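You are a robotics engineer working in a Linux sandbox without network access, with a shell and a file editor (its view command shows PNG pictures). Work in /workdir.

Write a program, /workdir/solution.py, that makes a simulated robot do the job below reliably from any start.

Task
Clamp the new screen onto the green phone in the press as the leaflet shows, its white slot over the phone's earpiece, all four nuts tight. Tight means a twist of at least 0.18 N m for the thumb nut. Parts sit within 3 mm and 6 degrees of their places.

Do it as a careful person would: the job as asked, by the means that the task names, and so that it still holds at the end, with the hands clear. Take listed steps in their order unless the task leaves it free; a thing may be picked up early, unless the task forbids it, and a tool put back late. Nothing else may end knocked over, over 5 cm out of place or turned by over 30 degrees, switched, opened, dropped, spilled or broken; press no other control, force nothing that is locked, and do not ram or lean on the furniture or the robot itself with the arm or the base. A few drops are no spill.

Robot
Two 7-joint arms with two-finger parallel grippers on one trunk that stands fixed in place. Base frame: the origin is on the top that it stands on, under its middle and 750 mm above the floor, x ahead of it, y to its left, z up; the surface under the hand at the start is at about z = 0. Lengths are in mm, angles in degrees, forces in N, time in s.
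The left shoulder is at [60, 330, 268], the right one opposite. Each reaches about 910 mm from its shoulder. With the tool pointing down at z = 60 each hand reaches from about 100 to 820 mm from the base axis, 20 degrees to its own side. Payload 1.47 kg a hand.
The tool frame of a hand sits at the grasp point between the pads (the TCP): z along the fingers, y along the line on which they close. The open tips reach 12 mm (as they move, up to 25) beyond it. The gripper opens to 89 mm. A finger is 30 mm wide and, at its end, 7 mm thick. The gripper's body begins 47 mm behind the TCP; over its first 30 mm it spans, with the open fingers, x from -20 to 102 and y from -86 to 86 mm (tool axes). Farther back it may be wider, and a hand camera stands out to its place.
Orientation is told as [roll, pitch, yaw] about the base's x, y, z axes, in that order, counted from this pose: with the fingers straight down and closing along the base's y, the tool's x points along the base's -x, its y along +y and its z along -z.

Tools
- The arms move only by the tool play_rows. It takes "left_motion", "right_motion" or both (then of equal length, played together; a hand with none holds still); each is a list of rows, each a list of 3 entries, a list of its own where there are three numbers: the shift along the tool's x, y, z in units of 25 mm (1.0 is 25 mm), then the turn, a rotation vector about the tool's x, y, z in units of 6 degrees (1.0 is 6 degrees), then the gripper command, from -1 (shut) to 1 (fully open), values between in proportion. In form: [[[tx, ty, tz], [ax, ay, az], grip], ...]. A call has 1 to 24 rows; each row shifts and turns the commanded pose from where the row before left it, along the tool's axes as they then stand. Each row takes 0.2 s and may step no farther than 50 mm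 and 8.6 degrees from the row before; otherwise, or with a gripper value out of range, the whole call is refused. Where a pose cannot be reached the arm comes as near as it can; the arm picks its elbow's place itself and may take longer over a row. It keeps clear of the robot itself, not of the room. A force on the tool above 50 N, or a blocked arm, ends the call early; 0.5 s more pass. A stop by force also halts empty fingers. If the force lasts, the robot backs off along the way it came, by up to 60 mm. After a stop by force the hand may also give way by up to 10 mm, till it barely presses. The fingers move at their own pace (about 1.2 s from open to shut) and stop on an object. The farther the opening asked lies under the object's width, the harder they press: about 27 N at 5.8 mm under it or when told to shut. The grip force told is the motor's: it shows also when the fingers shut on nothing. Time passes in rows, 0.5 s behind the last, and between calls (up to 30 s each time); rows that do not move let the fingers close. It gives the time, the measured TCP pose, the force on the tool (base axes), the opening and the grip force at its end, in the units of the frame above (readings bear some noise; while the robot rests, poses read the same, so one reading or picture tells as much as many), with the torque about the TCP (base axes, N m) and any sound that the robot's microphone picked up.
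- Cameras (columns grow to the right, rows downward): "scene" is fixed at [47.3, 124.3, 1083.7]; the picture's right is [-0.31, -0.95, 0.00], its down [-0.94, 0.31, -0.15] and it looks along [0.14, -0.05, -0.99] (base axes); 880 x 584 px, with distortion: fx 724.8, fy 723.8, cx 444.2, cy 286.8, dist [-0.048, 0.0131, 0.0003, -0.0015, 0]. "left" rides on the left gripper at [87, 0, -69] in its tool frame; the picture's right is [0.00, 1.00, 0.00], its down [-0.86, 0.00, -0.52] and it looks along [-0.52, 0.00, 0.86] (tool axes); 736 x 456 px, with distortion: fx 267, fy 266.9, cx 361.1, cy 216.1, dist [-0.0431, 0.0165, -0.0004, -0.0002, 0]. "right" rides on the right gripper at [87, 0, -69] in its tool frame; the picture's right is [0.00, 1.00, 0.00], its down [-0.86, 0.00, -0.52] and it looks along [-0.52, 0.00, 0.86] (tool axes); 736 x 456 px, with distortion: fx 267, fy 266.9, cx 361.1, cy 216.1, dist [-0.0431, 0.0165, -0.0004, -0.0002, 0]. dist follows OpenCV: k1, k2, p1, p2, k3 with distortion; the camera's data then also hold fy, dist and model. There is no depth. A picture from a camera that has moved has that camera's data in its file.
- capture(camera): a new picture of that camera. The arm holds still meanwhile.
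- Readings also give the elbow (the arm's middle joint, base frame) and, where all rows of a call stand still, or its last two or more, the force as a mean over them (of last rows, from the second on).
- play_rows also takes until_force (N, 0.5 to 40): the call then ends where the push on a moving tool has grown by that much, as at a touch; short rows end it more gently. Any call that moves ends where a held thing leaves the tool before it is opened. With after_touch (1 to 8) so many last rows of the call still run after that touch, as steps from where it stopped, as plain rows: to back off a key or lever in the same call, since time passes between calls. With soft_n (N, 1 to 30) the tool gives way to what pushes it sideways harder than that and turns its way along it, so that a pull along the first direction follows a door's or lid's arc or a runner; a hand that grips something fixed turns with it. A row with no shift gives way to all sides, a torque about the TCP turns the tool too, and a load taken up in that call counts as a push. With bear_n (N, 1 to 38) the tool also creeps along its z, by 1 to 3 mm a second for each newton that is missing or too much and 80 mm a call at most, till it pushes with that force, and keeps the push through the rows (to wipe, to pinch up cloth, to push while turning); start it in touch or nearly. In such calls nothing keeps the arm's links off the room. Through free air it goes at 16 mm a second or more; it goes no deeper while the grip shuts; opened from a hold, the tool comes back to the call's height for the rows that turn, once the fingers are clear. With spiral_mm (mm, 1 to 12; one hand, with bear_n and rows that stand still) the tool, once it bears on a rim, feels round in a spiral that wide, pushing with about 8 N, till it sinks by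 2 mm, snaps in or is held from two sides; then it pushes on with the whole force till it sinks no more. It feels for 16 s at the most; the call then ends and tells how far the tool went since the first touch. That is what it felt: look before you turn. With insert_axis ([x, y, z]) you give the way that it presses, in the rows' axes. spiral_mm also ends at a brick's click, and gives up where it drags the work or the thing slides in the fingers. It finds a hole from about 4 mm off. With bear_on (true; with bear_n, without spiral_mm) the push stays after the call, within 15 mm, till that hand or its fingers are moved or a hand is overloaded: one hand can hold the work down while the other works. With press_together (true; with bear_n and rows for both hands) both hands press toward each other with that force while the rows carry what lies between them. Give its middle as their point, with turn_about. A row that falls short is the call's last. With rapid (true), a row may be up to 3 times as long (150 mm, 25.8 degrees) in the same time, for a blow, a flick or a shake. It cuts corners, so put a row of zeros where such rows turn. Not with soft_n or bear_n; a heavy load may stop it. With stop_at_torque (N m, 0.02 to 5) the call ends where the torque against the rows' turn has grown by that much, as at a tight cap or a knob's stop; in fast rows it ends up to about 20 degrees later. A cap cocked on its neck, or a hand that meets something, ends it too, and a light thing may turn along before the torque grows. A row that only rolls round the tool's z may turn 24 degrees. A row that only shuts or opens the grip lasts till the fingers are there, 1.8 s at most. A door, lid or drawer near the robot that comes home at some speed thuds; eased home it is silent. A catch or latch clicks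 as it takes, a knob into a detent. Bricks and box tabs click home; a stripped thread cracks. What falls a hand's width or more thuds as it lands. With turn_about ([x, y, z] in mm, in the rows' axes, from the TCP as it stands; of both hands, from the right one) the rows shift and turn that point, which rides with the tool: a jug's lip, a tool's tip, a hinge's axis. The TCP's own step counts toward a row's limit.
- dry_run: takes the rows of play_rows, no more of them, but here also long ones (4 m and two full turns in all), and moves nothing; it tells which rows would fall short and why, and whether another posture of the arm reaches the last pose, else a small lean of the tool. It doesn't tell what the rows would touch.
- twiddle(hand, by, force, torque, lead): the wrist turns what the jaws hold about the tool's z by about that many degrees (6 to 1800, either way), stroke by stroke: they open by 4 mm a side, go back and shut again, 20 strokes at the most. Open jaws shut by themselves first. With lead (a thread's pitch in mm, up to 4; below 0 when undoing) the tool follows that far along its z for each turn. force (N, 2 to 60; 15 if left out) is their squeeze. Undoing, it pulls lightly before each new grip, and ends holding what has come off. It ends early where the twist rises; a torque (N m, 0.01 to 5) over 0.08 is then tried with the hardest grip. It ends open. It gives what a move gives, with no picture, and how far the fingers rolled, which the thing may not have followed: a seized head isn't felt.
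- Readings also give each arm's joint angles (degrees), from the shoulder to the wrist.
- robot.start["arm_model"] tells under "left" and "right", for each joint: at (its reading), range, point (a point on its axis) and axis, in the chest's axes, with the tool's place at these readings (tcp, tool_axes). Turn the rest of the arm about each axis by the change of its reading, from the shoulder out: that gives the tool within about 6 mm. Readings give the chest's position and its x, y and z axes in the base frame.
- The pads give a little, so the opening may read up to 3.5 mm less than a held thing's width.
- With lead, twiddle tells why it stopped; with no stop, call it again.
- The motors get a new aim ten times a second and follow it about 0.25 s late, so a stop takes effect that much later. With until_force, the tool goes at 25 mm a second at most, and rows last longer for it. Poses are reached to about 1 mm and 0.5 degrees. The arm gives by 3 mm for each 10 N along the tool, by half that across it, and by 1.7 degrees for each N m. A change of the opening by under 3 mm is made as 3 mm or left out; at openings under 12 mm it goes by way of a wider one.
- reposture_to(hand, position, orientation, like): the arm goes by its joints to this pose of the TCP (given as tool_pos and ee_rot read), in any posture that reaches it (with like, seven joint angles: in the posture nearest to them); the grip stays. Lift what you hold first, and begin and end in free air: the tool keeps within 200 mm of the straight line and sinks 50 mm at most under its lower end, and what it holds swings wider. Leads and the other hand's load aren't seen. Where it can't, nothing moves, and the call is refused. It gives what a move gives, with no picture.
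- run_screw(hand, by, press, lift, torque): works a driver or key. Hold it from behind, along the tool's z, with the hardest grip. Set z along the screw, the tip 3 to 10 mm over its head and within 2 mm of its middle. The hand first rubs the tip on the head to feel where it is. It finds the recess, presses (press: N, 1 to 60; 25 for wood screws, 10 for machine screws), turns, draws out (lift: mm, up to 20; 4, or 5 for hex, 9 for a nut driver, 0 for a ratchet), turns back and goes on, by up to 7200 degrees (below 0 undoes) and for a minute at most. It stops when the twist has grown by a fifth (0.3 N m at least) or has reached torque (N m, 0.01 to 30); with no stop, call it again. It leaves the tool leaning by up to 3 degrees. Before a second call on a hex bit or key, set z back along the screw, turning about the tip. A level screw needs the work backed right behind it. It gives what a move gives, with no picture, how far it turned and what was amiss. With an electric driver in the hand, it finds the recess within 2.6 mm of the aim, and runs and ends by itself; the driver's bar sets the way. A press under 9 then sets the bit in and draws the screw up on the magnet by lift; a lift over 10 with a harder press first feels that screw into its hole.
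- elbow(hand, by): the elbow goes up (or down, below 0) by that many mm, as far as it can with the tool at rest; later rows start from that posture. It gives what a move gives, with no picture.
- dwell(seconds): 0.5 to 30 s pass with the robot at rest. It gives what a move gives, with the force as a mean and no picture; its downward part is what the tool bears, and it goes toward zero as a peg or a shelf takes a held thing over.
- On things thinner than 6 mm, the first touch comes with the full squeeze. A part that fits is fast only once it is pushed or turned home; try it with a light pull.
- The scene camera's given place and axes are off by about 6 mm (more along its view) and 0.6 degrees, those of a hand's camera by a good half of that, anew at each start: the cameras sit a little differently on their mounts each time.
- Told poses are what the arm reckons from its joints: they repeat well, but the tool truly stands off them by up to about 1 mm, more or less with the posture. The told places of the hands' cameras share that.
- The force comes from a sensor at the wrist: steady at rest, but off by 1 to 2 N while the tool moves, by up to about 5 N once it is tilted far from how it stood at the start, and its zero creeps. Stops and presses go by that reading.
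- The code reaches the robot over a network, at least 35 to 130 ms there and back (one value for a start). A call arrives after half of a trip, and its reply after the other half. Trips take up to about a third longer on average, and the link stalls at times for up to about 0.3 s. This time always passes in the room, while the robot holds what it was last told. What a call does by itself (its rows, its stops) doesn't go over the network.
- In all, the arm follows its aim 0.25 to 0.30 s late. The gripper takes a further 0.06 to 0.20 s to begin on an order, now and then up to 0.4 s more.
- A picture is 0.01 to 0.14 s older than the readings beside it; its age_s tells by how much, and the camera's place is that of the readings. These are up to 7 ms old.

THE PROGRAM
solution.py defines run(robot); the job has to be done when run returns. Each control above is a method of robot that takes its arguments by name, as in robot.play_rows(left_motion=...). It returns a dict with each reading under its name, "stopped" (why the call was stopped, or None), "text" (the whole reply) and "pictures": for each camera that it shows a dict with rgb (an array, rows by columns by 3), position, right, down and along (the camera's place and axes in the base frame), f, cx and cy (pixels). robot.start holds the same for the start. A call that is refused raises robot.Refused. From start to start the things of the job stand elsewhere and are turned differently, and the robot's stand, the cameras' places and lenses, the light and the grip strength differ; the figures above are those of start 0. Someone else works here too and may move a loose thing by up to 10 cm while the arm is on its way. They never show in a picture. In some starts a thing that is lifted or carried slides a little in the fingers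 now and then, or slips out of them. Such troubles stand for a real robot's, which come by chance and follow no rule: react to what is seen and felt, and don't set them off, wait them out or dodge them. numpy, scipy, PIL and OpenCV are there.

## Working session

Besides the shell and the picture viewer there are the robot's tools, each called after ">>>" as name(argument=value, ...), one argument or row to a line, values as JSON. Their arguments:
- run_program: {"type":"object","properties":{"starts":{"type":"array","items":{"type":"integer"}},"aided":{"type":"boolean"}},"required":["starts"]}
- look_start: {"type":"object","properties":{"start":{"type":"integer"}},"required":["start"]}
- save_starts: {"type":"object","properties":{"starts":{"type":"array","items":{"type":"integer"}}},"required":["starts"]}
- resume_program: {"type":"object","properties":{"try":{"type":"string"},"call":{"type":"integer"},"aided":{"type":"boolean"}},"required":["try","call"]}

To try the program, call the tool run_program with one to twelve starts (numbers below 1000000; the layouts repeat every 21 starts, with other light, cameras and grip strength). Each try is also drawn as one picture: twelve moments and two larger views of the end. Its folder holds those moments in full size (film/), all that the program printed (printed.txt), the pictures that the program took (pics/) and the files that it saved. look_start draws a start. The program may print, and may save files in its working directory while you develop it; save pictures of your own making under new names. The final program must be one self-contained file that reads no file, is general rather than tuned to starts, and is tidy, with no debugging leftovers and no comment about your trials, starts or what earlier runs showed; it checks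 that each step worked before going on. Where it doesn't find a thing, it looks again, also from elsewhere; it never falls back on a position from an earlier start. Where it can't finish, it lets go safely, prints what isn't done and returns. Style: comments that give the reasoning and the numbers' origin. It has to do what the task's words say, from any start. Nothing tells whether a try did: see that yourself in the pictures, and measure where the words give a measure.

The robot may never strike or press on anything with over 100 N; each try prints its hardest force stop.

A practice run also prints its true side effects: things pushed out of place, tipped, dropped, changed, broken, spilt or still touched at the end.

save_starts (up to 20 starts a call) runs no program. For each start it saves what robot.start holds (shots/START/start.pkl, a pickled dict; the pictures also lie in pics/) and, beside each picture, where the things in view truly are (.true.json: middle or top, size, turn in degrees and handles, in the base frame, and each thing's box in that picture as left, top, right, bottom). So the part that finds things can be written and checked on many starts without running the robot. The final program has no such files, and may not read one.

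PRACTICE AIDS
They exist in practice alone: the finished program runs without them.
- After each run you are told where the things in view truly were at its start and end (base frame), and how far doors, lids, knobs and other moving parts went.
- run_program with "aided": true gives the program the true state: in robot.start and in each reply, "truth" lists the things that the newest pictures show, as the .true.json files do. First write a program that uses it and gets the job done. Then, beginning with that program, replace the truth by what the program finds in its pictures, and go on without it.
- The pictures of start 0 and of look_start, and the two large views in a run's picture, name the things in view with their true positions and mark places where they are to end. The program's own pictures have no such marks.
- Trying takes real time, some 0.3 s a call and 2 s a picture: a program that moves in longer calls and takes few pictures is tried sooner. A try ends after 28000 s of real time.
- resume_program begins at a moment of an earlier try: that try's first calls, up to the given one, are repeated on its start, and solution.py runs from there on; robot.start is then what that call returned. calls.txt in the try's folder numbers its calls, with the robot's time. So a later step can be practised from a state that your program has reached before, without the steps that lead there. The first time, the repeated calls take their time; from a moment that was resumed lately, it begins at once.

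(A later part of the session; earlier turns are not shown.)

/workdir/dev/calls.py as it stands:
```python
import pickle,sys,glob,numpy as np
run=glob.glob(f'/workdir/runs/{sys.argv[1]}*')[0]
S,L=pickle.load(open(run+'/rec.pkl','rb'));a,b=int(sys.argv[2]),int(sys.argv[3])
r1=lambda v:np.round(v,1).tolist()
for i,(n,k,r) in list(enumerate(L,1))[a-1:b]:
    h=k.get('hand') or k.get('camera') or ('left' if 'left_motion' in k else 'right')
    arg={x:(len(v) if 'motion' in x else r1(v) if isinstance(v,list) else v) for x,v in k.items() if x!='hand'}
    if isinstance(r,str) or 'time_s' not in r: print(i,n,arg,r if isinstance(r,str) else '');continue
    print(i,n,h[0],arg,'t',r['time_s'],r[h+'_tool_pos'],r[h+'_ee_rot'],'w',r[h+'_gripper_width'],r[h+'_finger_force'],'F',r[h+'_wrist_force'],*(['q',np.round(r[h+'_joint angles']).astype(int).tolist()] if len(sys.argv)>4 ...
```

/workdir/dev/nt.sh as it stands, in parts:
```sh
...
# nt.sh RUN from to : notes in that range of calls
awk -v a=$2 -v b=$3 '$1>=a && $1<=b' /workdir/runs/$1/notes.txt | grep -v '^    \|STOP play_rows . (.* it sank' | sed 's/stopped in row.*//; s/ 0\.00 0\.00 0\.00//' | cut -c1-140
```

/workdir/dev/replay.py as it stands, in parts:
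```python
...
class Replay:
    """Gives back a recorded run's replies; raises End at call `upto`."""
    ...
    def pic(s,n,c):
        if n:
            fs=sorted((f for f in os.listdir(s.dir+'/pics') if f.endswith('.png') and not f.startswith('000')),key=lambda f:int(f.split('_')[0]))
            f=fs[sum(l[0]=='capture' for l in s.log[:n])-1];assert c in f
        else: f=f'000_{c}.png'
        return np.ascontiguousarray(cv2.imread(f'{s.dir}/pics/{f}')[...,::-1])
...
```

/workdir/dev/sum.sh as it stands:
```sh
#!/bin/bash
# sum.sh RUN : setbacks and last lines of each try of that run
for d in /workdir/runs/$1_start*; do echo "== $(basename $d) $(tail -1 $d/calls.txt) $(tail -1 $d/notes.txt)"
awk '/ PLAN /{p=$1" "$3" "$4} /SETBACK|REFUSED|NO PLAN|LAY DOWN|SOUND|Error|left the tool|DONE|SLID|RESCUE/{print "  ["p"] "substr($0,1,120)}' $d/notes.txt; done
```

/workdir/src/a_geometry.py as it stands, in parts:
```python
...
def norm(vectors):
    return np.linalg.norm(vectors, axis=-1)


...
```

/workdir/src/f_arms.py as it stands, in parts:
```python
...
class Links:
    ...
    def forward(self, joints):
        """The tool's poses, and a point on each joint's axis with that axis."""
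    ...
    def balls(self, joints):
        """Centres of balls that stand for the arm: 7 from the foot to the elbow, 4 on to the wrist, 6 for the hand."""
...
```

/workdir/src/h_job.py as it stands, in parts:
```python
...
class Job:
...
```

View /workdir/start0/pics/000_scene.png

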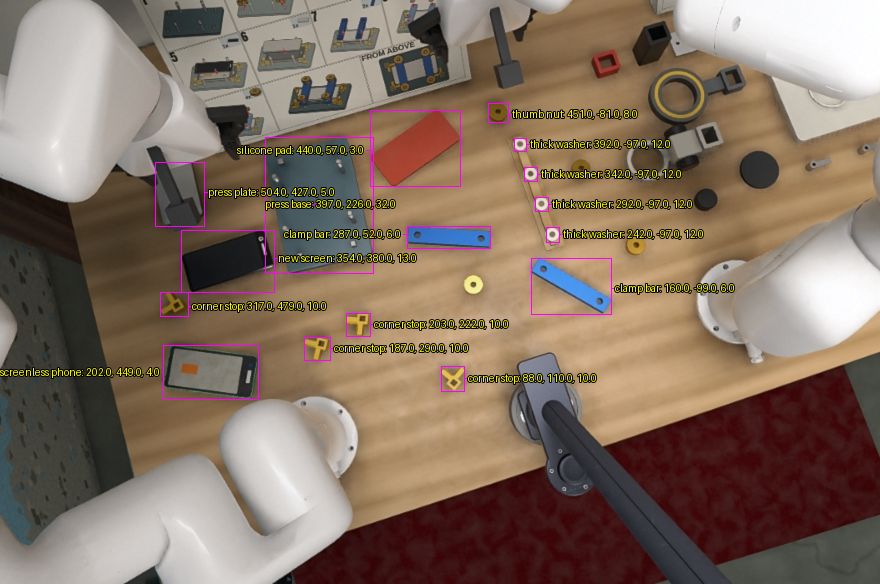

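```bash
cd /workdir; ls runs | tail -20; for r in 020 021 022; do dev/sum.sh $r; done; nproc; free -g
```

```text
011_start16
011_start17
011_start18
011_start19
011_start20
011_start33
012_start0
013_start0
014_start0
015_start0
016_start0
017_start0
018_start0
019_start0
020_start0
021_start0
022_start16
022_start2
022_start3
022_start6
== 020_start0 104 163.1 s reposture_to cpu 17
  [67 stop right] 69 REFUSED reposture_to it found no way there; nothing moved
  [67 stop right] 71 REFUSED reposture_to it found no way there; nothing moved
  [67 stop right] 74 REFUSED reposture_to it found no way there; nothing moved
  [67 stop right] 77 REFUSED reposture_to it found no way there; nothing moved
  [67 stop right] 77 SETBACK there is no free way for the right hand
  [77 stop right] 87 SETBACK the right hand did not get where it should (None)
  [77 stop right] 88 LAY DOWN [262 128 0.00]
  [77 stop right] 107 REFUSED play_rows row 1 steps farther than a row can; nothing moved
  [77 stop right] 109 REFUSED play_rows row 1 steps farther than a row can; nothing moved
== 021_start0 214 309.7 s capture cpu 25
  [178 screen left] 188 STOP play_rows 19 (left hand): the held thing left the tool; the commanded pose is now the measured one
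  [178 screen left] 188 SETBACK the left hand did not get where it should (stopped in row 19 (left hand): the held thing left the tool; the 
  [214 PLAN screen] 214 NO PLAN screen
== 022_start16 239 386.6 s capture cpu 32
  [130 pad left] 147 SETBACK the pad does not go down into its place
  [130 pad left] 148 LAY DOWN [422 68 0.00]
  [194 phone left] 200 REFUSED reposture_to it found no way there; nothing moved
  [194 phone left] 216 SETBACK the phone does not go down into its place
  [240 PLAN phone] 240 NO PLAN phone
== 022_start2 230 373.5 s reposture_to cpu 44
  [44 stop left] 51 SETBACK the stop is not where it was
  [73 stop right] 93 SETBACK the right hand did not get where it should (None)
  [117 stop left] 129 SETBACK the left hand did not get where it should (None)
  [117 stop left] 130 LAY DOWN [422 434 0.00]
  [179 stop left] 185 SETBACK the left arm could not carry the stop that way
  [185 stop left] 190 SETBACK the left arm could not carry the stop that way
  [190 stop left] 195 SETBACK the left arm could not carry the stop that way
  [195 stop left] 200 SETBACK the left arm could not carry the stop that way
  [200 stop left] 205 SETBACK the left arm could not carry the stop that way
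  [205 stop left] 210 SETBACK the left arm could not carry the stop that way
  [210 stop left] 215 SETBACK the left arm could not carry the stop that way
  [215 stop left] 220 REFUSED reposture_to it found no way there; nothing moved
  [215 stop left] 220 SETBACK there is no free way for the left hand
  [220 stop left] 221 REFUSED reposture_to it found no way there; nothing moved
  [220 stop left] 222 REFUSED reposture_to it found no way there; nothing moved
  [220 stop left] 222 SETBACK there is no free way for the left hand
  [222 stop left] 227 SETBACK the left arm could not carry the stop that way
  [227 stop left] 232 SETBACK the left arm could not carry the stop that way
== 022_start3 502 1141.5 s reposture_to cpu 39
  [68 stop left] 74 REFUSED reposture_to it found no way there; nothing moved
  [176 screen left] 195 SETBACK the left hand did not get where it should (None)
  [242 bar right] 244 SETBACK there is no free way for the right hand
  [282 bar right] 283 SETBACK there is no free way for the right hand
== 022_start6 193 280.6 s capture cpu 33
  [43 stop left] 44 SETBACK there is no free way for the left hand
  [44 stop left] 44 SETBACK there is no free way for the left hand
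  [89 stop right] 97 SETBACK the right hand did not get where it should (stopped in row 4 (right hand): the force on the tool changed by a
  [158 stop left] 170 STOP play_rows 4 (left hand): the held thing left the tool; the commanded pose is now the measured one
  [158 stop left] 170 SETBACK the left hand did not get where it should (stopped in row 4 (left hand): the held thing left the tool; the c
  [193 PLAN stop] 193 NO PLAN stop
2
               total        used        free      shared  buff/cache   available
Mem:               3           0           3           0           0           3
Swap:              0           0           0
```

```bash
cd /workdir; d=$(ls -d runs/020_* | head -1); echo $d; ls $d $d/film | head -40; cat $d/notes.txt | cut -c1-150 | head -220
```

```text
runs/020_start0
runs/020_start0:
calls.txt
film
film.png
notes.txt
pics
printed.txt
rec.pkl
solution.py

runs/020_start0/film:
00_0s.png
01_15s.png
02_30s.png
03_53s.png
04_67s.png
05_79s.png
06_91s.png
07_106s.png
08_120s.png
09_135s.png
10_154s.png
11_163s.png
23 FOUND press(396,225,0) pad(439,56,0) screen(354,380,12) nut(205,39,0) nut(451,-82,0) nut(187,-212,0) bar(160,-100,0 19
23 PLAN stop left [311 468 0.00] 0 1.5 [-30 -7.0 -0.82 165 -0.27 22 -15.4]
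27 follow [0.73 0.45 0.00 0.00 0.00 -0.39] 0.91
30 follow [0.01 0.24 0.00 0.00 0.00 -0.34] 0.85
33 follow [0.68 0.66 0.00 0.00 0.00 0.11] 0.73
35 held [0.58 0.09 -0.40 0.46 0.15 0.06] 0.87
35 press [0.45 0.11 0.21 0.00 0.00 -0.10] 0.21 0.86
37 held [0.57 0.10 -0.40 0.71 0.09 0.20] 0.89
37 press [-0.08 0.00 0.31 0.00 0.00 0.04] 0.52 0.71
37 miss [0.35 -0.76 16.6 0.04 -0.09 -0.03]
38 miss [-0.84 -0.50 13.5 0.14 -0.09 0.07]
39 down [0.08 -0.63 10.3 0.14 -0.09 0.07] [-0.20 -0.10 0.10] stopped in row 3 (left hand): the force on the tool changed by as much as was asked; the 
40 STOP play_rows 2 (left hand): it sank and bears again, or is held from two sides; the commanded pose is now the measured one
40 spiral [0.70 -0.06 -0.98 0.04 0.31 -0.43] [-1.5 0.15 5.4] stopped in row 2 (left hand): it sank and bears again, or is held from two sides; the com
43 placed [0.10 -0.16 -0.18 -0.13 -0.12 -0.73] 0.90
43 PLAN stop right [76 111 0.00] 3 1.8 [88 15.0 -0.64 136 0.34 29 54]
51 follow [-0.87 0.06 0.00 0.00 0.00 -0.20] 0.93
54 follow [-0.18 -0.05 0.00 0.00 0.00 -0.30] 0.85
57 follow [-0.60 0.94 0.00 0.00 0.00 0.10] 0.76
59 held [0.08 -0.03 -0.31 -0.18 0.65 -0.26] 0.92
59 press [-0.97 0.34 -0.39 0.00 0.00 0.13] 0.12 0.77
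61 held [1.1 -0.06 0.64 -0.09 -0.76 -0.41] 0.93
61 press [0.42 -0.12 0.41 0.00 0.00 0.05] 0.53 0.70
61 miss [0.20 0.15 17.8 0.02 -0.20 -0.19]
62 miss [0.11 0.07 13.9 0.02 -0.20 -0.19]
63 down [0.04 -0.01 5.0 0.12 0.30 0.21] [0.10 0.80 0.00] stopped in row 6 (right hand): the force on the tool changed by as much as was asked; the com
64 STOP play_rows 2 (right hand): it sank and bears again, or is held from two sides; the commanded pose is now the measured one
64 spiral [0.20 -0.08 0.81 -0.68 0.40 -0.40] [-1.1 -0.68 7.1] stopped in row 2 (right hand): it sank and bears again, or is held from two sides; the c
67 placed [0.46 -0.27 -0.10 -0.01 0.12 0.14] 0.94
67 PLAN stop right [206 210 0.00] 2 2.6 [76 33 -0.01 106 0.01 41 8.0]
69 REFUSED reposture_to it found no way there; nothing moved
71 REFUSED reposture_to it found no way there; nothing moved
74 REFUSED reposture_to it found no way there; nothing moved
77 REFUSED reposture_to it found no way there; nothing moved
77 SETBACK there is no free way for the right hand
77 PLAN stop right [206 210 0.00] None 0.88 [75 34 0.03 105 -0.03 41 98]
80 follow [0.05 -0.32 0.00 0.00 0.00 -0.01] 0.88
83 follow [0.11 0.75 0.00 0.00 0.00 0.24] 0.90
86 follow [0.41 -0.28 0.00 0.00 0.00 0.40] 0.76
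87 SETBACK the right hand did not get where it should (None)
88 LAY DOWN [262 128 0.00]
107 REFUSED play_rows row 1 steps farther than a row can; nothing moved
109 REFUSED play_rows row 1 steps farther than a row can; nothing moved
Traceback (most recent call last):
  File "solution.py", line 1633, in run
    errand.carry()
    ~~~~~~~~~~~~^^
  File "solution.py", line 1561, in carry
    self.arm.move(*way)
    ~~~~~~~~~~~~~^^^^^^
  File "solution.py", line 1089, in move
    raise Setback(f'the {self.side} hand did not get where it should ({self.readings["stopped"]})')
<run_path>.Setback: the right hand did not get where it should (None)

During handling of the above exception, another exception occurred:

Traceback (most recent call last):
  File "solution.py", line 1683, in run
    _run(_Rec(robot))
    ~~~~^^^^^^^^^^^^^
  File "solution.py", line 1643, in run
    job.survey()
    ~~~~~~~~~~^^
  File "solution.py", line 1391, in survey
    views = self.survey_views()
  File "solution.py", line 1370, in survey_views
    self.use(arm)
    ~~~~~~~~^^^^^
  File "solution.py", line 1365, in use
    other.park(Room(self.heights()))
    ~~~~~~~~~~^^^^^^^^^^^^^^^^^^^^^^
  File "solution.py", line 1144, in park
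    self.travel(self.rest, self.rest_posture[0], room)
    ~~~~~~~~~~~^^^^^^^^^^^^^^^^^^^^^^^^^^^^^^^^^^^^^^^
  File "solution.py", line 1140, in travel
    raise OutOfReach(f'there is no free way for the {self.side} hand')
<run_path>.OutOfReach: there is no free way for the right hand

cpu 17
```

```bash
cd /workdir; cat runs/022_start3/notes.txt | grep -v 'follow\| held ' | sed 's/stopped in row.*//; s/STOP play_rows.*//' | cut -c1-120 | awk 'NF>1' | sed -n 1,190p
```

```text
23 FOUND press(325,378,0) screen(355,580,12) pad(467,172,0) nut(110,76,0) plate(489,666,0) bar(343,-13,0) stop(458,285 1
23 PLAN stop left [458 285 0.00] 2 1.1 [6.0 11.1 0.07 142 -0.03 27 -50]
36 press [-0.67 -0.37 0.33 0.00 0.00 0.00] 0.33 0.79
38 press [0.22 -0.04 0.73 0.00 0.00 -0.02] 1.1 0.75
38 miss [-0.23 -0.38 16.1 0.06 0.03 0.13]
39 miss [-0.22 -0.18 14.0 0.06 0.03 0.13]
40 down [0.20 0.46 10.8 0.16 0.03 0.13] [0.20 0.10 0.40] 
44 placed [0.12 -0.32 0.12 0.04 0.07 -0.16] 0.93
44 PLAN stop right [272 212 0.00] 1 1.6 [70 36 -2.2 102 1.9 43 45]
60 press [-0.04 -0.32 -0.86 0.00 0.00 0.11] 0.20 0.72
62 press [0.12 0.40 0.19 0.00 0.00 0.14] 0.38 0.68
62 miss [0.21 0.39 17.4 -0.18 -0.03 -0.07]
63 miss [-0.10 0.20 14.7 -0.18 -0.03 -0.07]
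64 down [0.11 0.55 10.5 -0.08 -0.03 -0.07] [-0.20 -0.90 0.50] 
68 placed [0.28 -0.08 0.22 0.21 -0.20 -0.13] 0.93
68 PLAN stop left [191 467 0.00] 3 4.4 [-92 -53 71 178 70 53 61]
74 REFUSED reposture_to it found no way there; nothing moved
87 press [1.7 0.74 0.05 0.00 0.00 -0.04] 0.44 0.78
89 press [0.21 0.25 0.04 0.00 0.00 -0.11] 0.48 0.77
89 miss [0.08 0.48 17.3 -0.16 -0.06 0.22]
90 miss [0.17 0.55 14.5 0.15 0.24 -0.27]
91 down [0.65 0.13 10.6 0.15 0.24 -0.27] [-0.50 -0.60 0.50] 
95 placed [0.36 -0.34 -0.37 0.17 -0.12 -0.49] 0.91
95 PLAN stop left [189 284 0.00] None 5.2 [7.0 6.4 37 158 157 -32 -12.1]
110 down [0.76 0.64 -0.55 0.08 -0.02 -0.03] [0.20 0.40 4.4] None
113 placed [0.58 0.26 -0.02 -0.07 0.20 -0.18] 0.91
113 PLAN stop left [328 244 0.00] 0 2.1 [19.4 -9.4 0.07 168 0.04 22 1.1]
128 press [-2.3 -1.1 0.07 0.00 0.00 -0.04] 0.55 0.76
130 press [0.05 0.09 0.02 0.00 0.00 0.07] 0.57 0.75
130 miss [0.37 -0.29 17.0 0.02 0.01 0.05]
131 miss [0.37 -0.09 14.2 0.02 0.01 0.15]
132 down [0.13 -0.18 10.7 0.02 0.11 0.05] [0.10 -0.50 0.50] 
136 placed [0.04 0.20 -0.03 -0.08 0.10 0.48] 0.89
136 PLAN pad left [467 172 0.00] 0 1.2 [21 16.1 0.02 136 -0.01 28 113]
148 press [0.03 0.05 -0.20 0.00 0.00 0.00] 0.37 0.73
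150 press [-0.05 -0.16 0.55 0.00 0.00 -0.05] 0.92 0.76
150 miss [0.01 1.1 23 -0.03 -0.13 0.20]
151 miss [-0.08 -0.80 19.5 -0.03 -0.13 0.10]
152 down [-0.09 -0.20 -0.81 -0.03 -0.03 0.10] [0.10 0.20 0.20] None
155 placed [0.62 -0.52 -0.78 -0.06 -0.31 0.25] 0.78
155 PLAN phone left [183 594 0.00] 0 1.6 [-65 -5.1 0.41 165 0.11 19.8 7.6]
168 press [-0.00 0.05 -0.25 0.00 0.00 0.10] 0.67 0.70
170 press [-0.07 0.08 0.41 0.00 0.00 -0.18] 1.1 0.74
170 miss [-0.00 -0.16 16.3 0.01 -0.19 0.45]
171 miss [0.19 -1.00 13.8 -0.09 -0.29 -0.05]
172 down [-0.21 -0.15 8.3 0.01 -0.19 -0.05] [0.40 0.00 -0.80] 
176 placed [-0.02 -0.09 -0.37 0.01 0.22 0.30] 0.82
176 PLAN screen left [355 580 12.0] 0 1.5 [-40 7.5 -0.19 146 0.06 26 50]
188 press [0.91 -0.24 -1.3 0.00 0.00 -0.79] -0.24 0.40
190 press [0.99 0.79 0.28 0.00 0.00 0.72] 0.04 0.64
190 miss [-0.35 0.04 11.8 -0.11 -0.23 -0.65]
191 miss [0.78 -0.61 8.5 0.19 0.17 -0.14]
192 down [0.86 0.46 3.9 -0.21 -0.23 -0.15] [0.10 0.20 1.0] 
193 spiral [-0.23 2.1 2.3 -1.3 0.57 -0.34] [-0.04 0.71 7.8] None
195 SETBACK the left hand did not get where it should (None)
222 FOUND nut(110,76,0) bar(343,-13,0) plate(489,666,0) nut(117,18,0) nut(472,71,0) nut(532,46,0) bar(130,189,0) washer 
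222 PLAN plate left [489 666 0.00] 0 1.9 [-38 31 -0.02 111 0.02 38 17.1]
235 press [0.07 -0.28 -0.00 0.00 0.00 -0.04] 0.03 0.42
237 press [-0.78 0.10 0.37 0.00 0.00 0.11] 0.41 0.26
237 miss [0.66 0.43 9.1 0.04 -0.29 0.07]
238 miss [0.26 -0.59 6.5 -0.06 -0.39 -0.03]
239 down [0.26 -0.66 1.5 0.04 0.11 0.17] [0.60 -0.30 -1.8] 
242 placed [-0.41 -1.2 0.55 0.19 0.10 -0.22] 0.80
242 PLAN bar right [130 189 0.00] 1 3.8 [82 26 -0.01 118 0.00 36 135]
244 SETBACK there is no free way for the right hand
244 PLAN bar right [343 -13.3 0.00] None 2.8 [42 20 0.41 126 14.2 46 33]
259 down [-0.19 -0.03 -0.04 -0.14 -0.00 0.18] [0.60 -1.2 0.50] None
262 placed [0.28 0.06 -0.23 -0.05 0.24 0.18] 0.82
262 PLAN bar right [332 222 0.00] 1 1.6 [65 42 -1.5 91 1.3 47 34]
274 press [-0.92 0.20 -0.24 0.00 0.00 0.03] 0.17 0.78
276 press [0.21 0.14 0.17 0.00 0.00 0.02] 0.34 0.84
276 miss [-0.22 0.32 32 0.19 -0.16 -0.11]
277 miss [-0.86 -0.95 26 -0.21 0.24 -0.11]
278 down [-0.09 -0.38 1.5 -0.01 -0.06 0.28] [0.40 -1.0 1.1] 
282 placed [0.22 -1.4 0.74 0.30 1.2 0.02] 0.82
282 PLAN bar right [130 189 0.00] None 2.1 [82 26 -0.01 118 0.00 36 135]
283 SETBACK there is no free way for the right hand
283 PLAN bar right [130 189 0.00] None 2.2 [76 23 3.9 126 25 22 111]
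298 down [0.58 -0.07 0.39 -0.11 0.00 -0.03] [0.40 -1.1 1.0] None
301 placed [0.16 -0.34 0.18 0.01 -0.44 0.05] 0.87
301 PLAN bar left [326 242 0.00] 0 1.8 [17.1 -8.7 1.4 167 0.58 21 24]
317 press [0.24 0.84 0.23 0.00 0.00 -0.08] 0.57 0.77
319 press [-0.21 0.05 0.10 0.00 0.00 0.00] 0.67 0.78
319 miss [-0.34 -0.79 30 -0.14 0.17 0.10]
320 miss [-0.14 0.80 27 0.26 -0.12 0.11]
321 down [-0.57 -0.03 1.3 -0.04 0.08 0.10] [0.50 0.00 0.50] 
324 placed [-0.47 0.20 0.43 -0.08 -0.92 0.12] 0.72
324 PLAN washer left [392 103 10.0] 2 0.54 [34 9.4 -0.01 143 0.01 28 -146]
337 press [1.4 -1.6 -0.02 0.00 0.00 -0.09] 0.65 0.70
339 press [-0.07 -0.10 -0.08 0.00 0.00 0.02] 0.57 0.78
339 miss [0.10 -0.63 18.4 0.11 0.01 -0.16]
340 miss [0.10 0.32 14.9 0.11 0.01 -0.16]
341 down [0.54 0.03 2.7 -0.29 -0.09 0.34] [0.90 0.00 -0.20] None
344 placed [-0.48 0.02 -0.54 0.10 0.06 0.02] 0.81
344 PLAN washer left [342 103 10.0] 3 0.68 [38 3.5 0.63 151 -0.09 25 39]
357 press [-1.1 0.29 -0.27 0.00 0.00 0.45] 0.30 0.49
359 press [-0.64 0.67 0.25 0.00 0.00 -0.35] 0.55 0.81
359 miss [0.81 -0.28 19.4 0.02 0.03 0.30]
360 miss [-0.05 0.06 14.9 0.02 0.03 0.30]
361 down [-0.23 -0.25 2.2 0.02 0.03 -0.10] [0.30 0.40 -0.10] None
364 placed [0.46 0.28 -0.33 0.04 0.01 -0.02] 0.81
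364 PLAN washer right [242 103 10.0] 1 0.99 [66 18.9 1.2 129 -0.71 32 68]
379 press [-0.26 -0.40 -0.38 0.00 0.00 -0.07] 0.17 0.67
381 press [0.23 0.25 0.20 0.00 0.00 0.02] 0.37 0.67
381 miss [0.32 0.36 18.9 0.19 -0.20 -0.20]
382 miss [0.15 0.68 16.1 -0.01 0.00 0.40]
383 down [0.24 0.53 11.6 -0.11 0.00 0.30] [-0.20 -0.50 0.00] 
387 placed [-0.38 0.14 0.43 -0.04 0.04 0.01] 0.81
387 PLAN washer left [292 103 10.0] 0 2.3 [45 -2.4 -0.58 159 -0.06 24 -136]
403 press [0.10 0.20 0.04 0.00 0.00 0.11] 0.41 0.38
405 press [0.13 0.08 0.01 0.00 0.00 0.26] 0.42 0.35
405 miss [0.68 0.33 17.6 -0.22 0.06 -0.37]
406 miss [0.86 -0.54 15.3 0.08 -0.24 0.13]
407 down [1.2 -0.32 12.9 0.18 -0.34 0.14] [0.20 0.60 0.30] 
411 placed [1.1 -0.35 0.70 0.07 0.05 0.04] 0.47
411 PLAN nut left [472 71 0.00] 2 0.62 [32 22 0.02 125 -0.02 33 92]
424 press [0.12 -0.67 0.19 0.00 0.00 0.01] 0.60 0.60
426 press [-0.14 -0.26 0.28 0.00 0.00 -0.31] 0.88 0.69
426 miss [0.60 -0.14 14.2 -0.11 -0.04 0.34]
427 miss [0.36 -0.70 10.6 -0.11 -0.04 -0.16]
428 down [-0.07 -0.91 6.0 -0.16 -0.13 -0.16] [1.9 -0.40 -2.2] 
429 twiddle 1080 1.7 None
430 twiddle 1010 -3.7 None
431 STOP twiddle the twist at the wrist rose to the torque asked for
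431 twiddle 362 -5.1 the twist at the wrist rose to the torque asked for
433 placed [0.16 0.59 -0.25 -0.30 0.13 0.04] 0.91
433 PLAN nut left [532 46 0.00] 3 0.87 [29 31 2.6 109 -2.1 39 63]
445 press [-0.16 0.05 -0.25 0.00 0.00 0.05] 0.63 0.69
447 press [0.05 0.18 -0.25 0.00 0.00 0.06] 0.38 0.69
447 miss [-0.07 -0.40 14.2 0.06 -0.03 -0.12]
448 miss [-0.07 -0.40 11.8 0.06 -0.03 -0.12]
449 down [-0.16 -0.67 7.0 0.06 -0.03 -0.12] [0.20 -0.20 0.70] 
450 twiddle 1080 2.3 None
451 twiddle 1000 -2.2 None
452 STOP twiddle the twist at the wrist rose to the torque asked for
452 twiddle 608 -5.7 the twist at the wrist rose to the torque asked for
454 placed [0.36 0.14 -0.98 -0.35 -0.39 0.00] 0.91
454 PLAN nut right [110 76 0.00] 1 1.2 [83 11.1 -0.01 142 -0.01 27 23]
471 press [0.35 -0.55 -0.13 0.00 0.00 0.08] 0.25 0.69
473 press [-0.10 0.22 -0.05 0.00 0.00 -0.12] 0.19 0.73
473 miss [0.55 -0.19 15.0 -0.09 0.05 0.04]
474 miss [0.25 -0.18 11.2 -0.09 0.05 0.04]
475 down [0.51 0.66 9.2 -0.00 0.00 0.04] [0.00 -0.40 -0.10] 
476 STOP twiddle the grip shut on nothing
476 twiddle 510 4.9 the grip shut on nothing
478 placed [0.18 -0.34 0.22 0.20 0.02 -0.01] 0.30
478 PLAN nut left [117 18.1 0.00] 0 2.5 [81 -2.6 -1.6 160 -0.19 22 80]
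495 press [0.03 -0.61 -0.31 0.00 0.00 0.04] -0.12 0.75
497 press [0.12 -0.36 0.14 0.00 0.00 0.02] 0.02 0.78
497 miss [0.53 0.47 14.5 -0.26 -0.19 0.11]
498 miss [-0.56 0.23 11.2 0.14 0.01 0.11]
499 down [-0.81 0.03 10.3 0.14 0.01 0.11] [0.00 -0.40 0.00] 
500 STOP twiddle the grip shut on nothing
500 twiddle 850 11.3 the grip shut on nothing
502 placed [0.26 0.20 0.21 -0.13 0.05 0.01] 0.30
cpu 39
```

View /workdir/runs/022_start3/film.png

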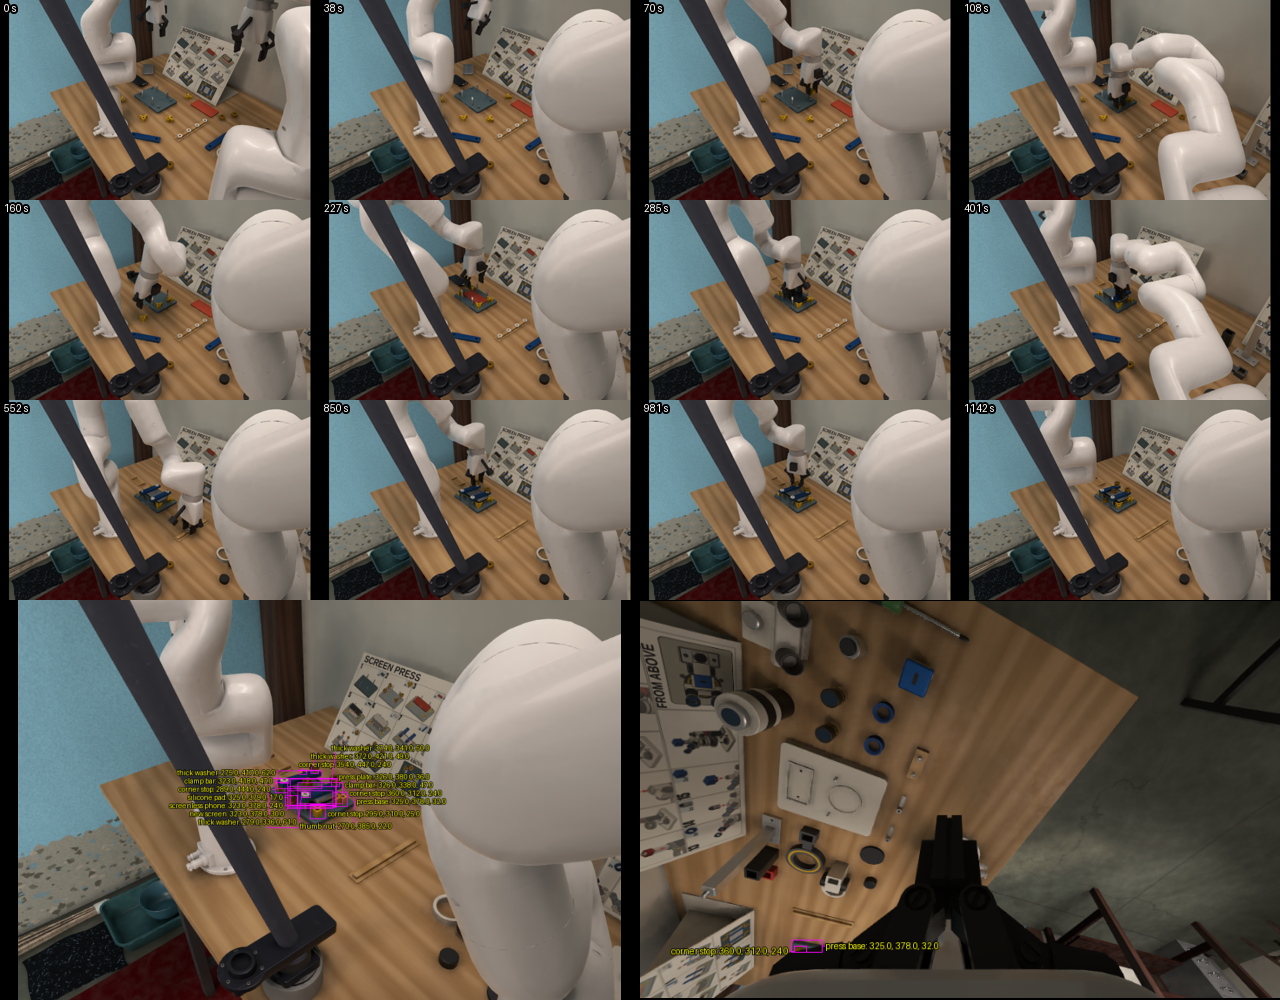

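```bash
cd /workdir; cat > /tmp/a.py <<'E'
import sys; sys.path.insert(0,'/workdir/dev')
from replay import *
R=Replay('022_start3')
for i in (187,190,192,193,194,195,222,242,282,324,411,429,430,431,433):
    n,k,r=R.log[i-1]
    if isinstance(r,str): continue
    print(i,n,[(t['name'][:9],t['centre'],t.get('foot_top_z'),t.get('yaw')) for t in r.get('truth',[]) if t['name'] in('new screen','screenless phone','press plate','thumb nut')][:3])
print([t for t in R.log[189][2]['truth'] if t['name']=='new screen'])
print(R.log[192][2]['text'][:900])
print(R.log[430][2]['text'][:1200])
R=Replay('022_start2')
for i in (93,129): print(R.log[i-1][2]['text'][:300])
E
python3 /tmp/a.py; python3 dev/calls.py 022_start3 427 432 q;  python3 dev/calls.py 022_start3 449 453 q
```

```text
187 play_rows [('screenles', [325.0, 378.0, 24.0], [20.0, 28.0], 93.0), ('new scree', [325.0, 377.0, 73.0], [72.0, 75.0], 93.0), ('press pla', [488.0, 666.0, 5.0], [0.0, 10.0], 55.0)]
190 capture [('screenles', [325.0, 378.0, 24.0], [20.0, 28.0], 93.0), ('new scree', [325.0, 377.0, 39.0], [38.0, 41.0], 92.0), ('press pla', [488.0, 666.0, 5.0], [0.0, 10.0], 55.0)]
192 play_rows [('screenles', [325.0, 378.0, 24.0], [20.0, 28.0], 93.0), ('new scree', [324.0, 378.0, 32.0], [30.0, 33.0], 92.0), ('press pla', [488.0, 666.0, 5.0], [0.0, 10.0], 55.0)]
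193 play_rows [('screenles', [325.0, 378.0, 24.0], [20.0, 28.0], 92.0), ('new scree', [322.0, 377.0, 30.0], [28.0, 33.0], 92.0), ('press pla', [488.0, 666.0, 5.0], [0.0, 10.0], 55.0)]
194 play_rows [('screenles', [325.0, 378.0, 24.0], [20.0, 28.0], 92.0), ('new scree', [322.0, 377.0, 28.0], [26.0, 30.0], 93.0), ('press pla', [488.0, 666.0, 5.0], [0.0, 10.0], 55.0)]
195 play_rows [('screenles', [325.0, 378.0, 24.0], [20.0, 28.0], 92.0), ('new scree', [322.0, 377.0, 28.0], [26.0, 30.0], 93.0), ('press pla', [488.0, 666.0, 5.0], [0.0, 10.0], 55.0)]
222 capture [('screenles', [325.0, 378.0, 24.0], [20.0, 28.0], 92.0), ('new scree', [322.0, 377.0, 28.0], [26.0, 30.0], 93.0), ('press pla', [488.0, 666.0, 5.0], [0.0, 10.0], 55.0)]
242 capture [('screenles', [325.0, 378.0, 24.0], [20.0, 28.0], 92.0), ('new scree', [323.0, 377.0, 28.0], [26.0, 30.0], 93.0), ('press pla', [325.0, 379.0, 34.0], [28.0, 40.0], 92.0)]
282 capture [('screenles', [325.0, 378.0, 24.0], [20.0, 28.0], 92.0), ('new scree', [323.0, 377.0, 28.0], [26.0, 30.0], 93.0), ('press pla', [326.0, 379.0, 34.0], [28.0, 40.0], 92.0)]
324 capture [('screenles', [325.0, 378.0, 24.0], [20.0, 28.0], 92.0), ('new scree', [323.0, 378.0, 28.0], [26.0, 30.0], 93.0), ('press pla', [326.0, 380.0, 34.0], [28.0, 40.0], 92.0)]
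411 capture [('screenles', [324.0, 378.0, 24.0], [20.0, 28.0], 93.0), ('new scree', [324.0, 378.0, 28.0], [26.0, 30.0], 93.0), ('press pla', [326.0, 380.0, 34.0], [28.0, 40.0], 92.0)]
429 twiddle [('screenles', [324.0, 378.0, 24.0], [20.0, 28.0], 93.0), ('new scree', [324.0, 378.0, 28.0], [26.0, 30.0], 93.0), ('press pla', [326.0, 380.0, 34.0], [28.0, 40.0], 92.0)]
430 twiddle [('screenles', [324.0, 378.0, 24.0], [20.0, 28.0], 93.0), ('new scree', [324.0, 378.0, 27.0], [26.0, 29.0], 93.0), ('press pla', [326.0, 380.0, 33.0], [28.0, 39.0], 93.0)]
431 twiddle [('screenles', [324.0, 378.0, 24.0], [19.0, 28.0], 93.0), ('new scree', [323.0, 378.0, 29.0], [25.0, 32.0], 93.0), ('press pla', [326.0, 380.0, 35.0], [28.0, 42.0], 92.0)]
433 capture [('screenles', [324.0, 378.0, 24.0], [19.0, 28.0], 93.0), ('new scree', [323.0, 378.0, 29.0], [25.0, 32.0], 93.0), ('press pla', [326.0, 380.0, 35.0], [28.0, 42.0], 92.0)]
[{'name': 'new screen', 'centre': [325.0, 377.0, 39.0], 'size': [131.0, 61.0, 2.0], 'yaw': 92.0, 'tilt': 0, 'foot_top_z': [38.0, 41.0]}]
time_s: 285.3
left_tool_pos: [322.4, 378.5, 47.8]
left_ee_rot: [-1.1, 0.3, 92.2]
left_wrist_force: [1.2, 2.9, 6.2]
left_mean force: [-0.04, 0.71, 7.79]
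left_torque: [0.06, -0.19, 0.16]
left_gripper_width: 60.8
left_finger_force: 19.2
left_joint angles: [-5.7, -17.6, -6.1, 170.5, -3.2, 26.0, -96.5]
left_elbow: [20.9, 332.1, 562.9]
right_tool_pos: [200.5, -639.1, 339.9]
right_ee_rot: [-0.3, 0.0, 114.1]
right_wrist_force: [0.2, -0.3, 0.3]
right_mean force: [0.2, -0.39, 0.23]
right_torque: [0.04, 0.02, -0.01]
right_gripper_width: 42.0
right_finger_force: 0.0
right_joint angles: [-65.9, -27.0, 0.1, 124.2, 0.3, 82.7, 0.0]
right_elbow: [25.0, -250.8, 552.8]
left joints allow a turn about the tool's z of: [120.0, -310.0]
the left tool went since the first touch: [-2.5, -1.0, -1.2]
chest position: [-0.0, 0.0, 268.1]
chest axes: [[1.0, 0.0, 0.0001], [0.0, 1.0, 0.0001], [-0.0001, -0.0001, 1.0]]
time_s: 764.1
left_tool_pos: [374.8, 340.6, 78.3]
left_ee_rot: [0.6, -0.9, 119.5]
left_wrist_force: [0.3, -0.1, 0.0]
left_mean force: [0.3, -0.23, 0.06]
left_torque: [0.01, 0.03, 0.03]
left_gripper_width: 40.8
left_finger_force: 0.1
left_joint angles: [27.3, -14.8, -30.9, 158.2, -13.7, 36.2, -52.0]
left_elbow: [44.9, 367.9, 563.0]
right_tool_pos: [199.5, -639.3, 339.9]
right_ee_rot: [0.1, 0.0, 114.1]
right_wrist_force: [-0.1, -0.7, 0.6]
right_mean force: [-0.05, -0.69, 0.59]
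right_torque: [0.09, -0.03, -0.01]
right_gripper_width: 30.0
right_finger_force: 0.0
right_joint angles: [-66.1, -27.0, 0.3, 124.2, 0.0, 82.8, 0.1]
right_elbow: [25.1, -251.0, 553.1]
chest position: [-0.0, 0.0, 268.1]
chest axes: [[1.0, 0.0, 0.0], [0.0, 1.0, 0.0], [0.0, 0.0, 1.0]]
fingers rolled: 362.0
strokes: 5
stopped: the twist at the wrist rose to the torque asked for
time_s: 177.9
left_tool_pos: [200.9, 639.8, 339.1]
left_ee_rot: [0.0, -0.1, -113.8]
left_wrist_force: [0.3, -0.2, -0.1]
left_torque: [0.02, 0.05, 0.01]
left_gripper_width: 88.8
left_finger_force: 0.1
left_joint angles: [-66.0, -26.7, 0.4, 124.1, 0.2, 82.7, 0.5]
left_elbow: [26.0, 251.9, 553.0]
right
time_s: 237.6
left_tool_pos: [253.4, 419.7, 56.6]
left_ee_rot: [0.1, -0.2, -87.2]
left_wrist_force: [0.1, 0.0, -0.2]
left_torque: [0.0, 0.01, 0.0]
left_gripper_width: 31.9
left_finger_force: 27.2
left_joint angles: [-102.0, -1.6, 75.6, 150.4, -176.5, -30.0, -116.7]
left_elbow: [108.9, 345.8, 561.1]

427 play_rows l {'left_motion': 1} t 585.9 [374.9, 339.4, 94.0] [-0.1, -0.1, -87.7] w 28.1 21.2 F [0.6, -0.1, -0.3] q [12, -17, -15, 158, -7, 38, 96] 
428 play_rows l {'left_motion': 5, 'until_force': 5} t 587.2 [374.6, 339.0, 89.4] [0.0, -0.1, -87.7] w 28.1 20.5 F [1.9, -0.4, -2.2] q [12, -16, -15, 159, -7, 37, 96] stopped in row 4 (left hand): the force on the tool changed by as much
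429 twiddle l {'by': 1080, 'lead': 1.25, 'torque': 0.25} t 651.7 [374.8, 340.8, 85.1] [1.2, -0.3, 91.7] w 41.5 0.1 F [0.3, -0.1, 0.3] q [28, -16, -32, 158, -14, 38, -80] 
430 twiddle l {'by': 1080, 'lead': 1.25, 'torque': 0.25} t 717.0 [374.5, 340.7, 79.7] [-0.1, 0.8, -18.8] w 42.0 0.0 F [0.3, -0.1, 0.1] q [55, -25, -62, 157, -34, 42, -175] 
431 twiddle l {'by': 1080, 'lead': 1.25, 'torque': 0.25} t 764.1 [374.8, 340.6, 78.3] [0.6, -0.9, 119.5] w 40.8 0.1 F [0.3, -0.1, 0.0] q [27, -15, -31, 158, -14, 36, -52] the twist at the wrist rose to the torque asked for
432 play_rows l {'left_motion': 2} t 765.1 [374.4, 341.2, 109.6] [0.6, -0.9, 119.5] w 40.8 0.1 F [0.3, -0.5, 0.2] q [26, -21, -29, 156, -15, 44, -51] 
449 play_rows l {'left_motion': 5, 'until_force': 5} t 784.9 [371.2, 419.3, 90.7] [0.0, 0.3, -87.6] w 27.6 20.7 F [0.2, -0.2, 0.7] q [4, -15, -21, 157, -9, 37, 83] stopped in row 4 (left hand): the force on the tool changed by as much
450 twiddle l {'by': 1080, 'lead': 1.25, 'torque': 0.25} t 849.6 [371.3, 419.9, 85.9] [0.4, -0.5, 92.3] w 42.0 0.1 F [-0.1, -0.2, 0.2] q [20, -16, -38, 157, -17, 38, -91] 
451 twiddle l {'by': 1080, 'lead': 1.25, 'torque': 0.25} t 913.2 [371.0, 420.3, 81.5] [0.8, 0.4, -8.7] w 40.8 0.0 F [-0.2, -0.6, 0.4] q [47, -27, -67, 155, -39, 43, -175] 
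452 twiddle l {'by': 1080, 'lead': 1.25, 'torque': 0.25} t 981.0 [371.1, 420.4, 77.9] [-0.8, -0.7, -149.9] w 40.8 0.1 F [-0.3, -0.6, -0.2] q [7, -12, -24, 157, -10, 36, 21] the twist at the wrist rose to the torque asked for
453 play_rows l {'left_motion': 2} t 982.1 [371.2, 420.4, 109.6] [-0.8, -0.6, -149.9] w 40.8 0.0 F [-0.1, -0.8, 0.0] q [6, -18, -22, 155, -11, 43, 22] 
```

```bash
cd /workdir; cat > /tmp/b.py <<'E'
import sys; sys.path.insert(0,'/workdir/dev')
from replay import *
R=Replay('022_start3')
ims=[]
for i in (163,176,188,190):
    while R.log[i-1][0]!='capture': i-=1
    c=R.log[i-1][1]['camera']; im=R.pic(i,c)[60:400,140:600]
    im=np.clip((im/255.)**0.7*255,0,255).astype(np.uint8)
    ims.append(cv2.resize(im,None,fx=1.6,fy=1.6,interpolation=cv2.INTER_CUBIC))
cv2.imwrite('/tmp/v.png',np.vstack([np.hstack(ims[:2]),np.hstack(ims[2:])])[...,::-1])
E
python3 /tmp/b.py
```

```text
(no output)
```

View /tmp/v.png

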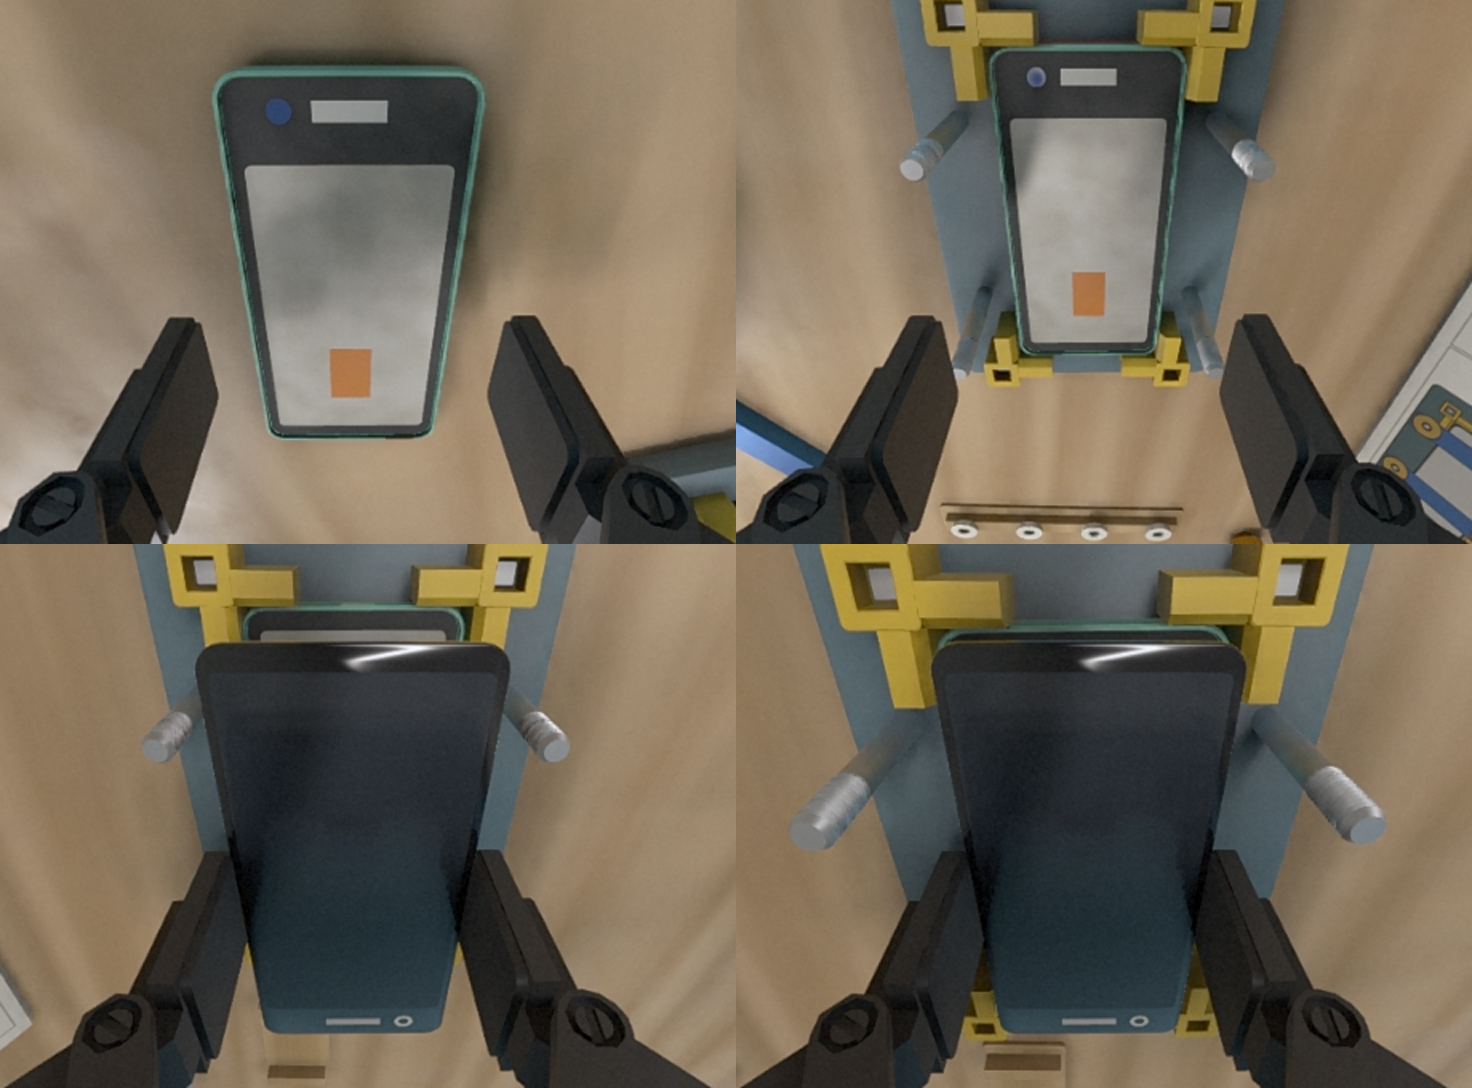

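```bash
cd /workdir; cat > /tmp/a.py <<'E'
import sys; sys.path.insert(0,'/workdir/dev')
from replay import *
for run in ('022_start2','022_start3','022_start16','022_start6','021_start0'):
    R=Replay(run); job=Job(R); last=R.start
    for i,(n,k,r) in enumerate(R.log,1):
        if n=='reposture_to' and isinstance(r,str):
            arm=[a for a in job.arms if a.side==k['hand']][0]
            q0=np.array(last[k['hand']+'_joint angles']);q1=np.array(k['like'])
            way=np.linspace(q0,q1,21);P=arm.links.forward(way)[0][:,:3,3]
            B=arm.links.balls(way)
            g=norm(B[:,10:,None]-B[:,None,:6]).min((1,2))-112
            g2=(norm(B[:,4:,None]-arm.strangers[:,:3])-arm.strangers[:,3]).min((1,2))
            print(run,i,k['hand'],q0.round().astype(int),q1.round().astype(int),P[0].round(),P[-1].round(),'self',g[[0,-1]].round(),g.min().round(),'other',g2[[0,-1]].round(),g2.min().round(),r[:40])
        if not isinstance(r,str) and 'time_s' in r: last=r
print(job.arms[0].links.range)
R=Replay('022_start2')
for i,(n,k,r) in enumerate(R.log,1):
    if n=='dry_run' and 'short' in r['text'] and i<200: print(i,r['text'][:500])
E
python3 /tmp/a.py; python3 dev/calls.py 022_start2 121 131 q | cut -c1-260; python3 dev/calls.py 022_start2 180 185 q | cut -c1-260
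```

```text
022_start2 220 left [ 52 -40 -19 157 123 -26 -58] [  67  -37  -42  156  166  -65 -126] [396. 248. 228.] [163. 297. 170.] self [106.   1.] 1.0 other [301. 265.] 265.0 it found no way there; nothing moved
022_start2 221 left [ 52 -40 -19 157 123 -26 -58] [  72  -28  -53  160  163  -52 -130] [396. 248. 228.] [163. 297. 110.] self [106.   6.] 6.0 other [301. 257.] 257.0 it found no way there; nothing moved
022_start2 222 left [ 52 -40 -19 157 123 -26 -58] [  67  -37  -42  156  166  -65 -126] [396. 248. 228.] [163. 297. 170.] self [106.   1.] 1.0 other [301. 265.] 265.0 it found no way there; nothing moved
022_start3 74 left [-66 -27   0 124   0  83   0] [-94 -76  53 174  52  80  62] [200. 641. 339.] [192. 476. 110.] self [241.  46.] 46.0 other [149.  59.] 50.0 it found no way there; nothing moved
022_start16 200 left [-66 -27   0 124   0  83   0] [-104  -70   50  173   48   74   89] [199. 640. 340.] [156. 507. 110.] self [240.  60.] 60.0 other [147. 115.] 84.0 it found no way there; nothing moved
[[-175.  175.]
 [-116.  118.]
 [-175.  175.]
 [  -3.  181.]
 [-175.  175.]
 [ -95.  178.]
 [-175.  175.]]
185 left hand would fall short: row 1, 2, 3, 4, 5 (row 1: the arm would meet the robot's body; short by 75.0 mm and 0.0 degrees; another posture of the arm reaches the last pose)
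190 left hand would fall short: row 1, 2, 3, 4, 5, 6 (row 1: the arm would meet the robot's body; short by 75.0 mm and 0.0 degrees; another posture of the arm reaches the last pose)
195 left hand would fall short: row 1, 2, 3, 4, 5, 6, 7, 8, 9, 10 (row 1: the arm would meet the robot's body; short by 75.0 mm and 0.0 degrees; another posture of the arm reaches the last pose)
121 play_rows l {'left_motion': 2} t 230.5 [224.0, 350.3, 102.8] [-0.1, -0.5, -81.6] w 44.1 0.0 F [-0.2, -0.1, -0.2] q [-54, -23, 35, 159, -160, -42, -118] 
122 capture {'camera': 'left'} 
123 dry_run {'left_motion': 12} 
124 play_rows l {'left_motion': 2} t 231.8 [224.0, 349.7, 51.5] [-0.1, -0.2, -82.1] w 44.1 0.0 F [0.0, 0.2, -0.1] q [-58, -11, 44, 161, -163, -29, -112] 
125 capture {'camera': 'left'} 
126 play_rows l {'left_motion': 3, 'until_force': 6} t 233.5 [225.3, 348.7, 28.1] [0.0, 0.0, -81.7] w 44.1 0.0 F [0.1, 0.4, 0.1] q [-63, -4, 53, 160, -172, -22, -100] 
127 play_rows l {'left_motion': 1} t 235.5 [225.1, 348.8, 28.1] [0.0, 0.0, -81.6] w 31.9 27.2 F [0.1, -0.1, 0.5] q [-63, -4, 53, 160, -172, -22, -100] 
128 capture {'camera': 'left'} 
129 play_rows l {'left_motion': 10} t 237.6 [253.4, 419.7, 56.6] [0.1, -0.2, -87.2] w 31.9 27.2 F [0.1, 0.0, -0.2] q [-102, -2, 76, 150, -176, -30, -117] 
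130 play_rows l {'left_motion': 2} t 238.7 [252.9, 419.0, 101.1] [0.2, -0.2, -87.6] w 31.9 27.5 F [0.3, 0.1, -0.1] q [-91, -17, 56, 150, -159, -41, -140] 
131 play_rows l {'left_motion': 9} t 241.4 [428.1, 427.1, 56.7] [0.0, -0.1, -117.5] w 31.9 27.5 F [0.0, 0.3, 0.0] q [-158, -34, 131, 116, -145, -46, -166] 
180 play_rows l {'left_motion': 1} t 318.6 [338.7, 373.0, 109.3] [0.0, 0.0, 81.5] w 44.7 0.0 F [0.2, 0.0, -0.2] q [-12, -27, 4, 164, 3, 43, -109] 
181 play_rows l {'left_motion': 2} t 319.6 [338.5, 373.1, 169.3] [0.0, 0.0, 81.6] w 44.7 0.1 F [0.4, 0.0, 0.0] q [-12, -35, 3, 158, 2, 57, -109] 
182 reposture_to l {'position': [169.3, 298.9, 169.4], 'orientation': [-0.2, -30.0, -167.2], 'like': [-11.5, -48.0, 11.6, 163.6, 12.1, 94.0, 4.5]} t 322.7 [169.5, 299.1, 169.8] [0.0, -29.7, -167.2] w 44.7 0.1 F [0.5, -0.1, 0.4] q [-12, -48, 12, 164, 12, 94, 4]
183 play_rows l {'left_motion': 2} t 323.8 [168.7, 299.4, 106.2] [-0.5, -30.2, -167.0] w 44.7 0.1 F [-0.1, -0.1, 0.5] q [-11, -39, 14, 170, 14, 79, 4] 
184 capture {'camera': 'left'} 
185 dry_run {'left_motion': 15} 
```

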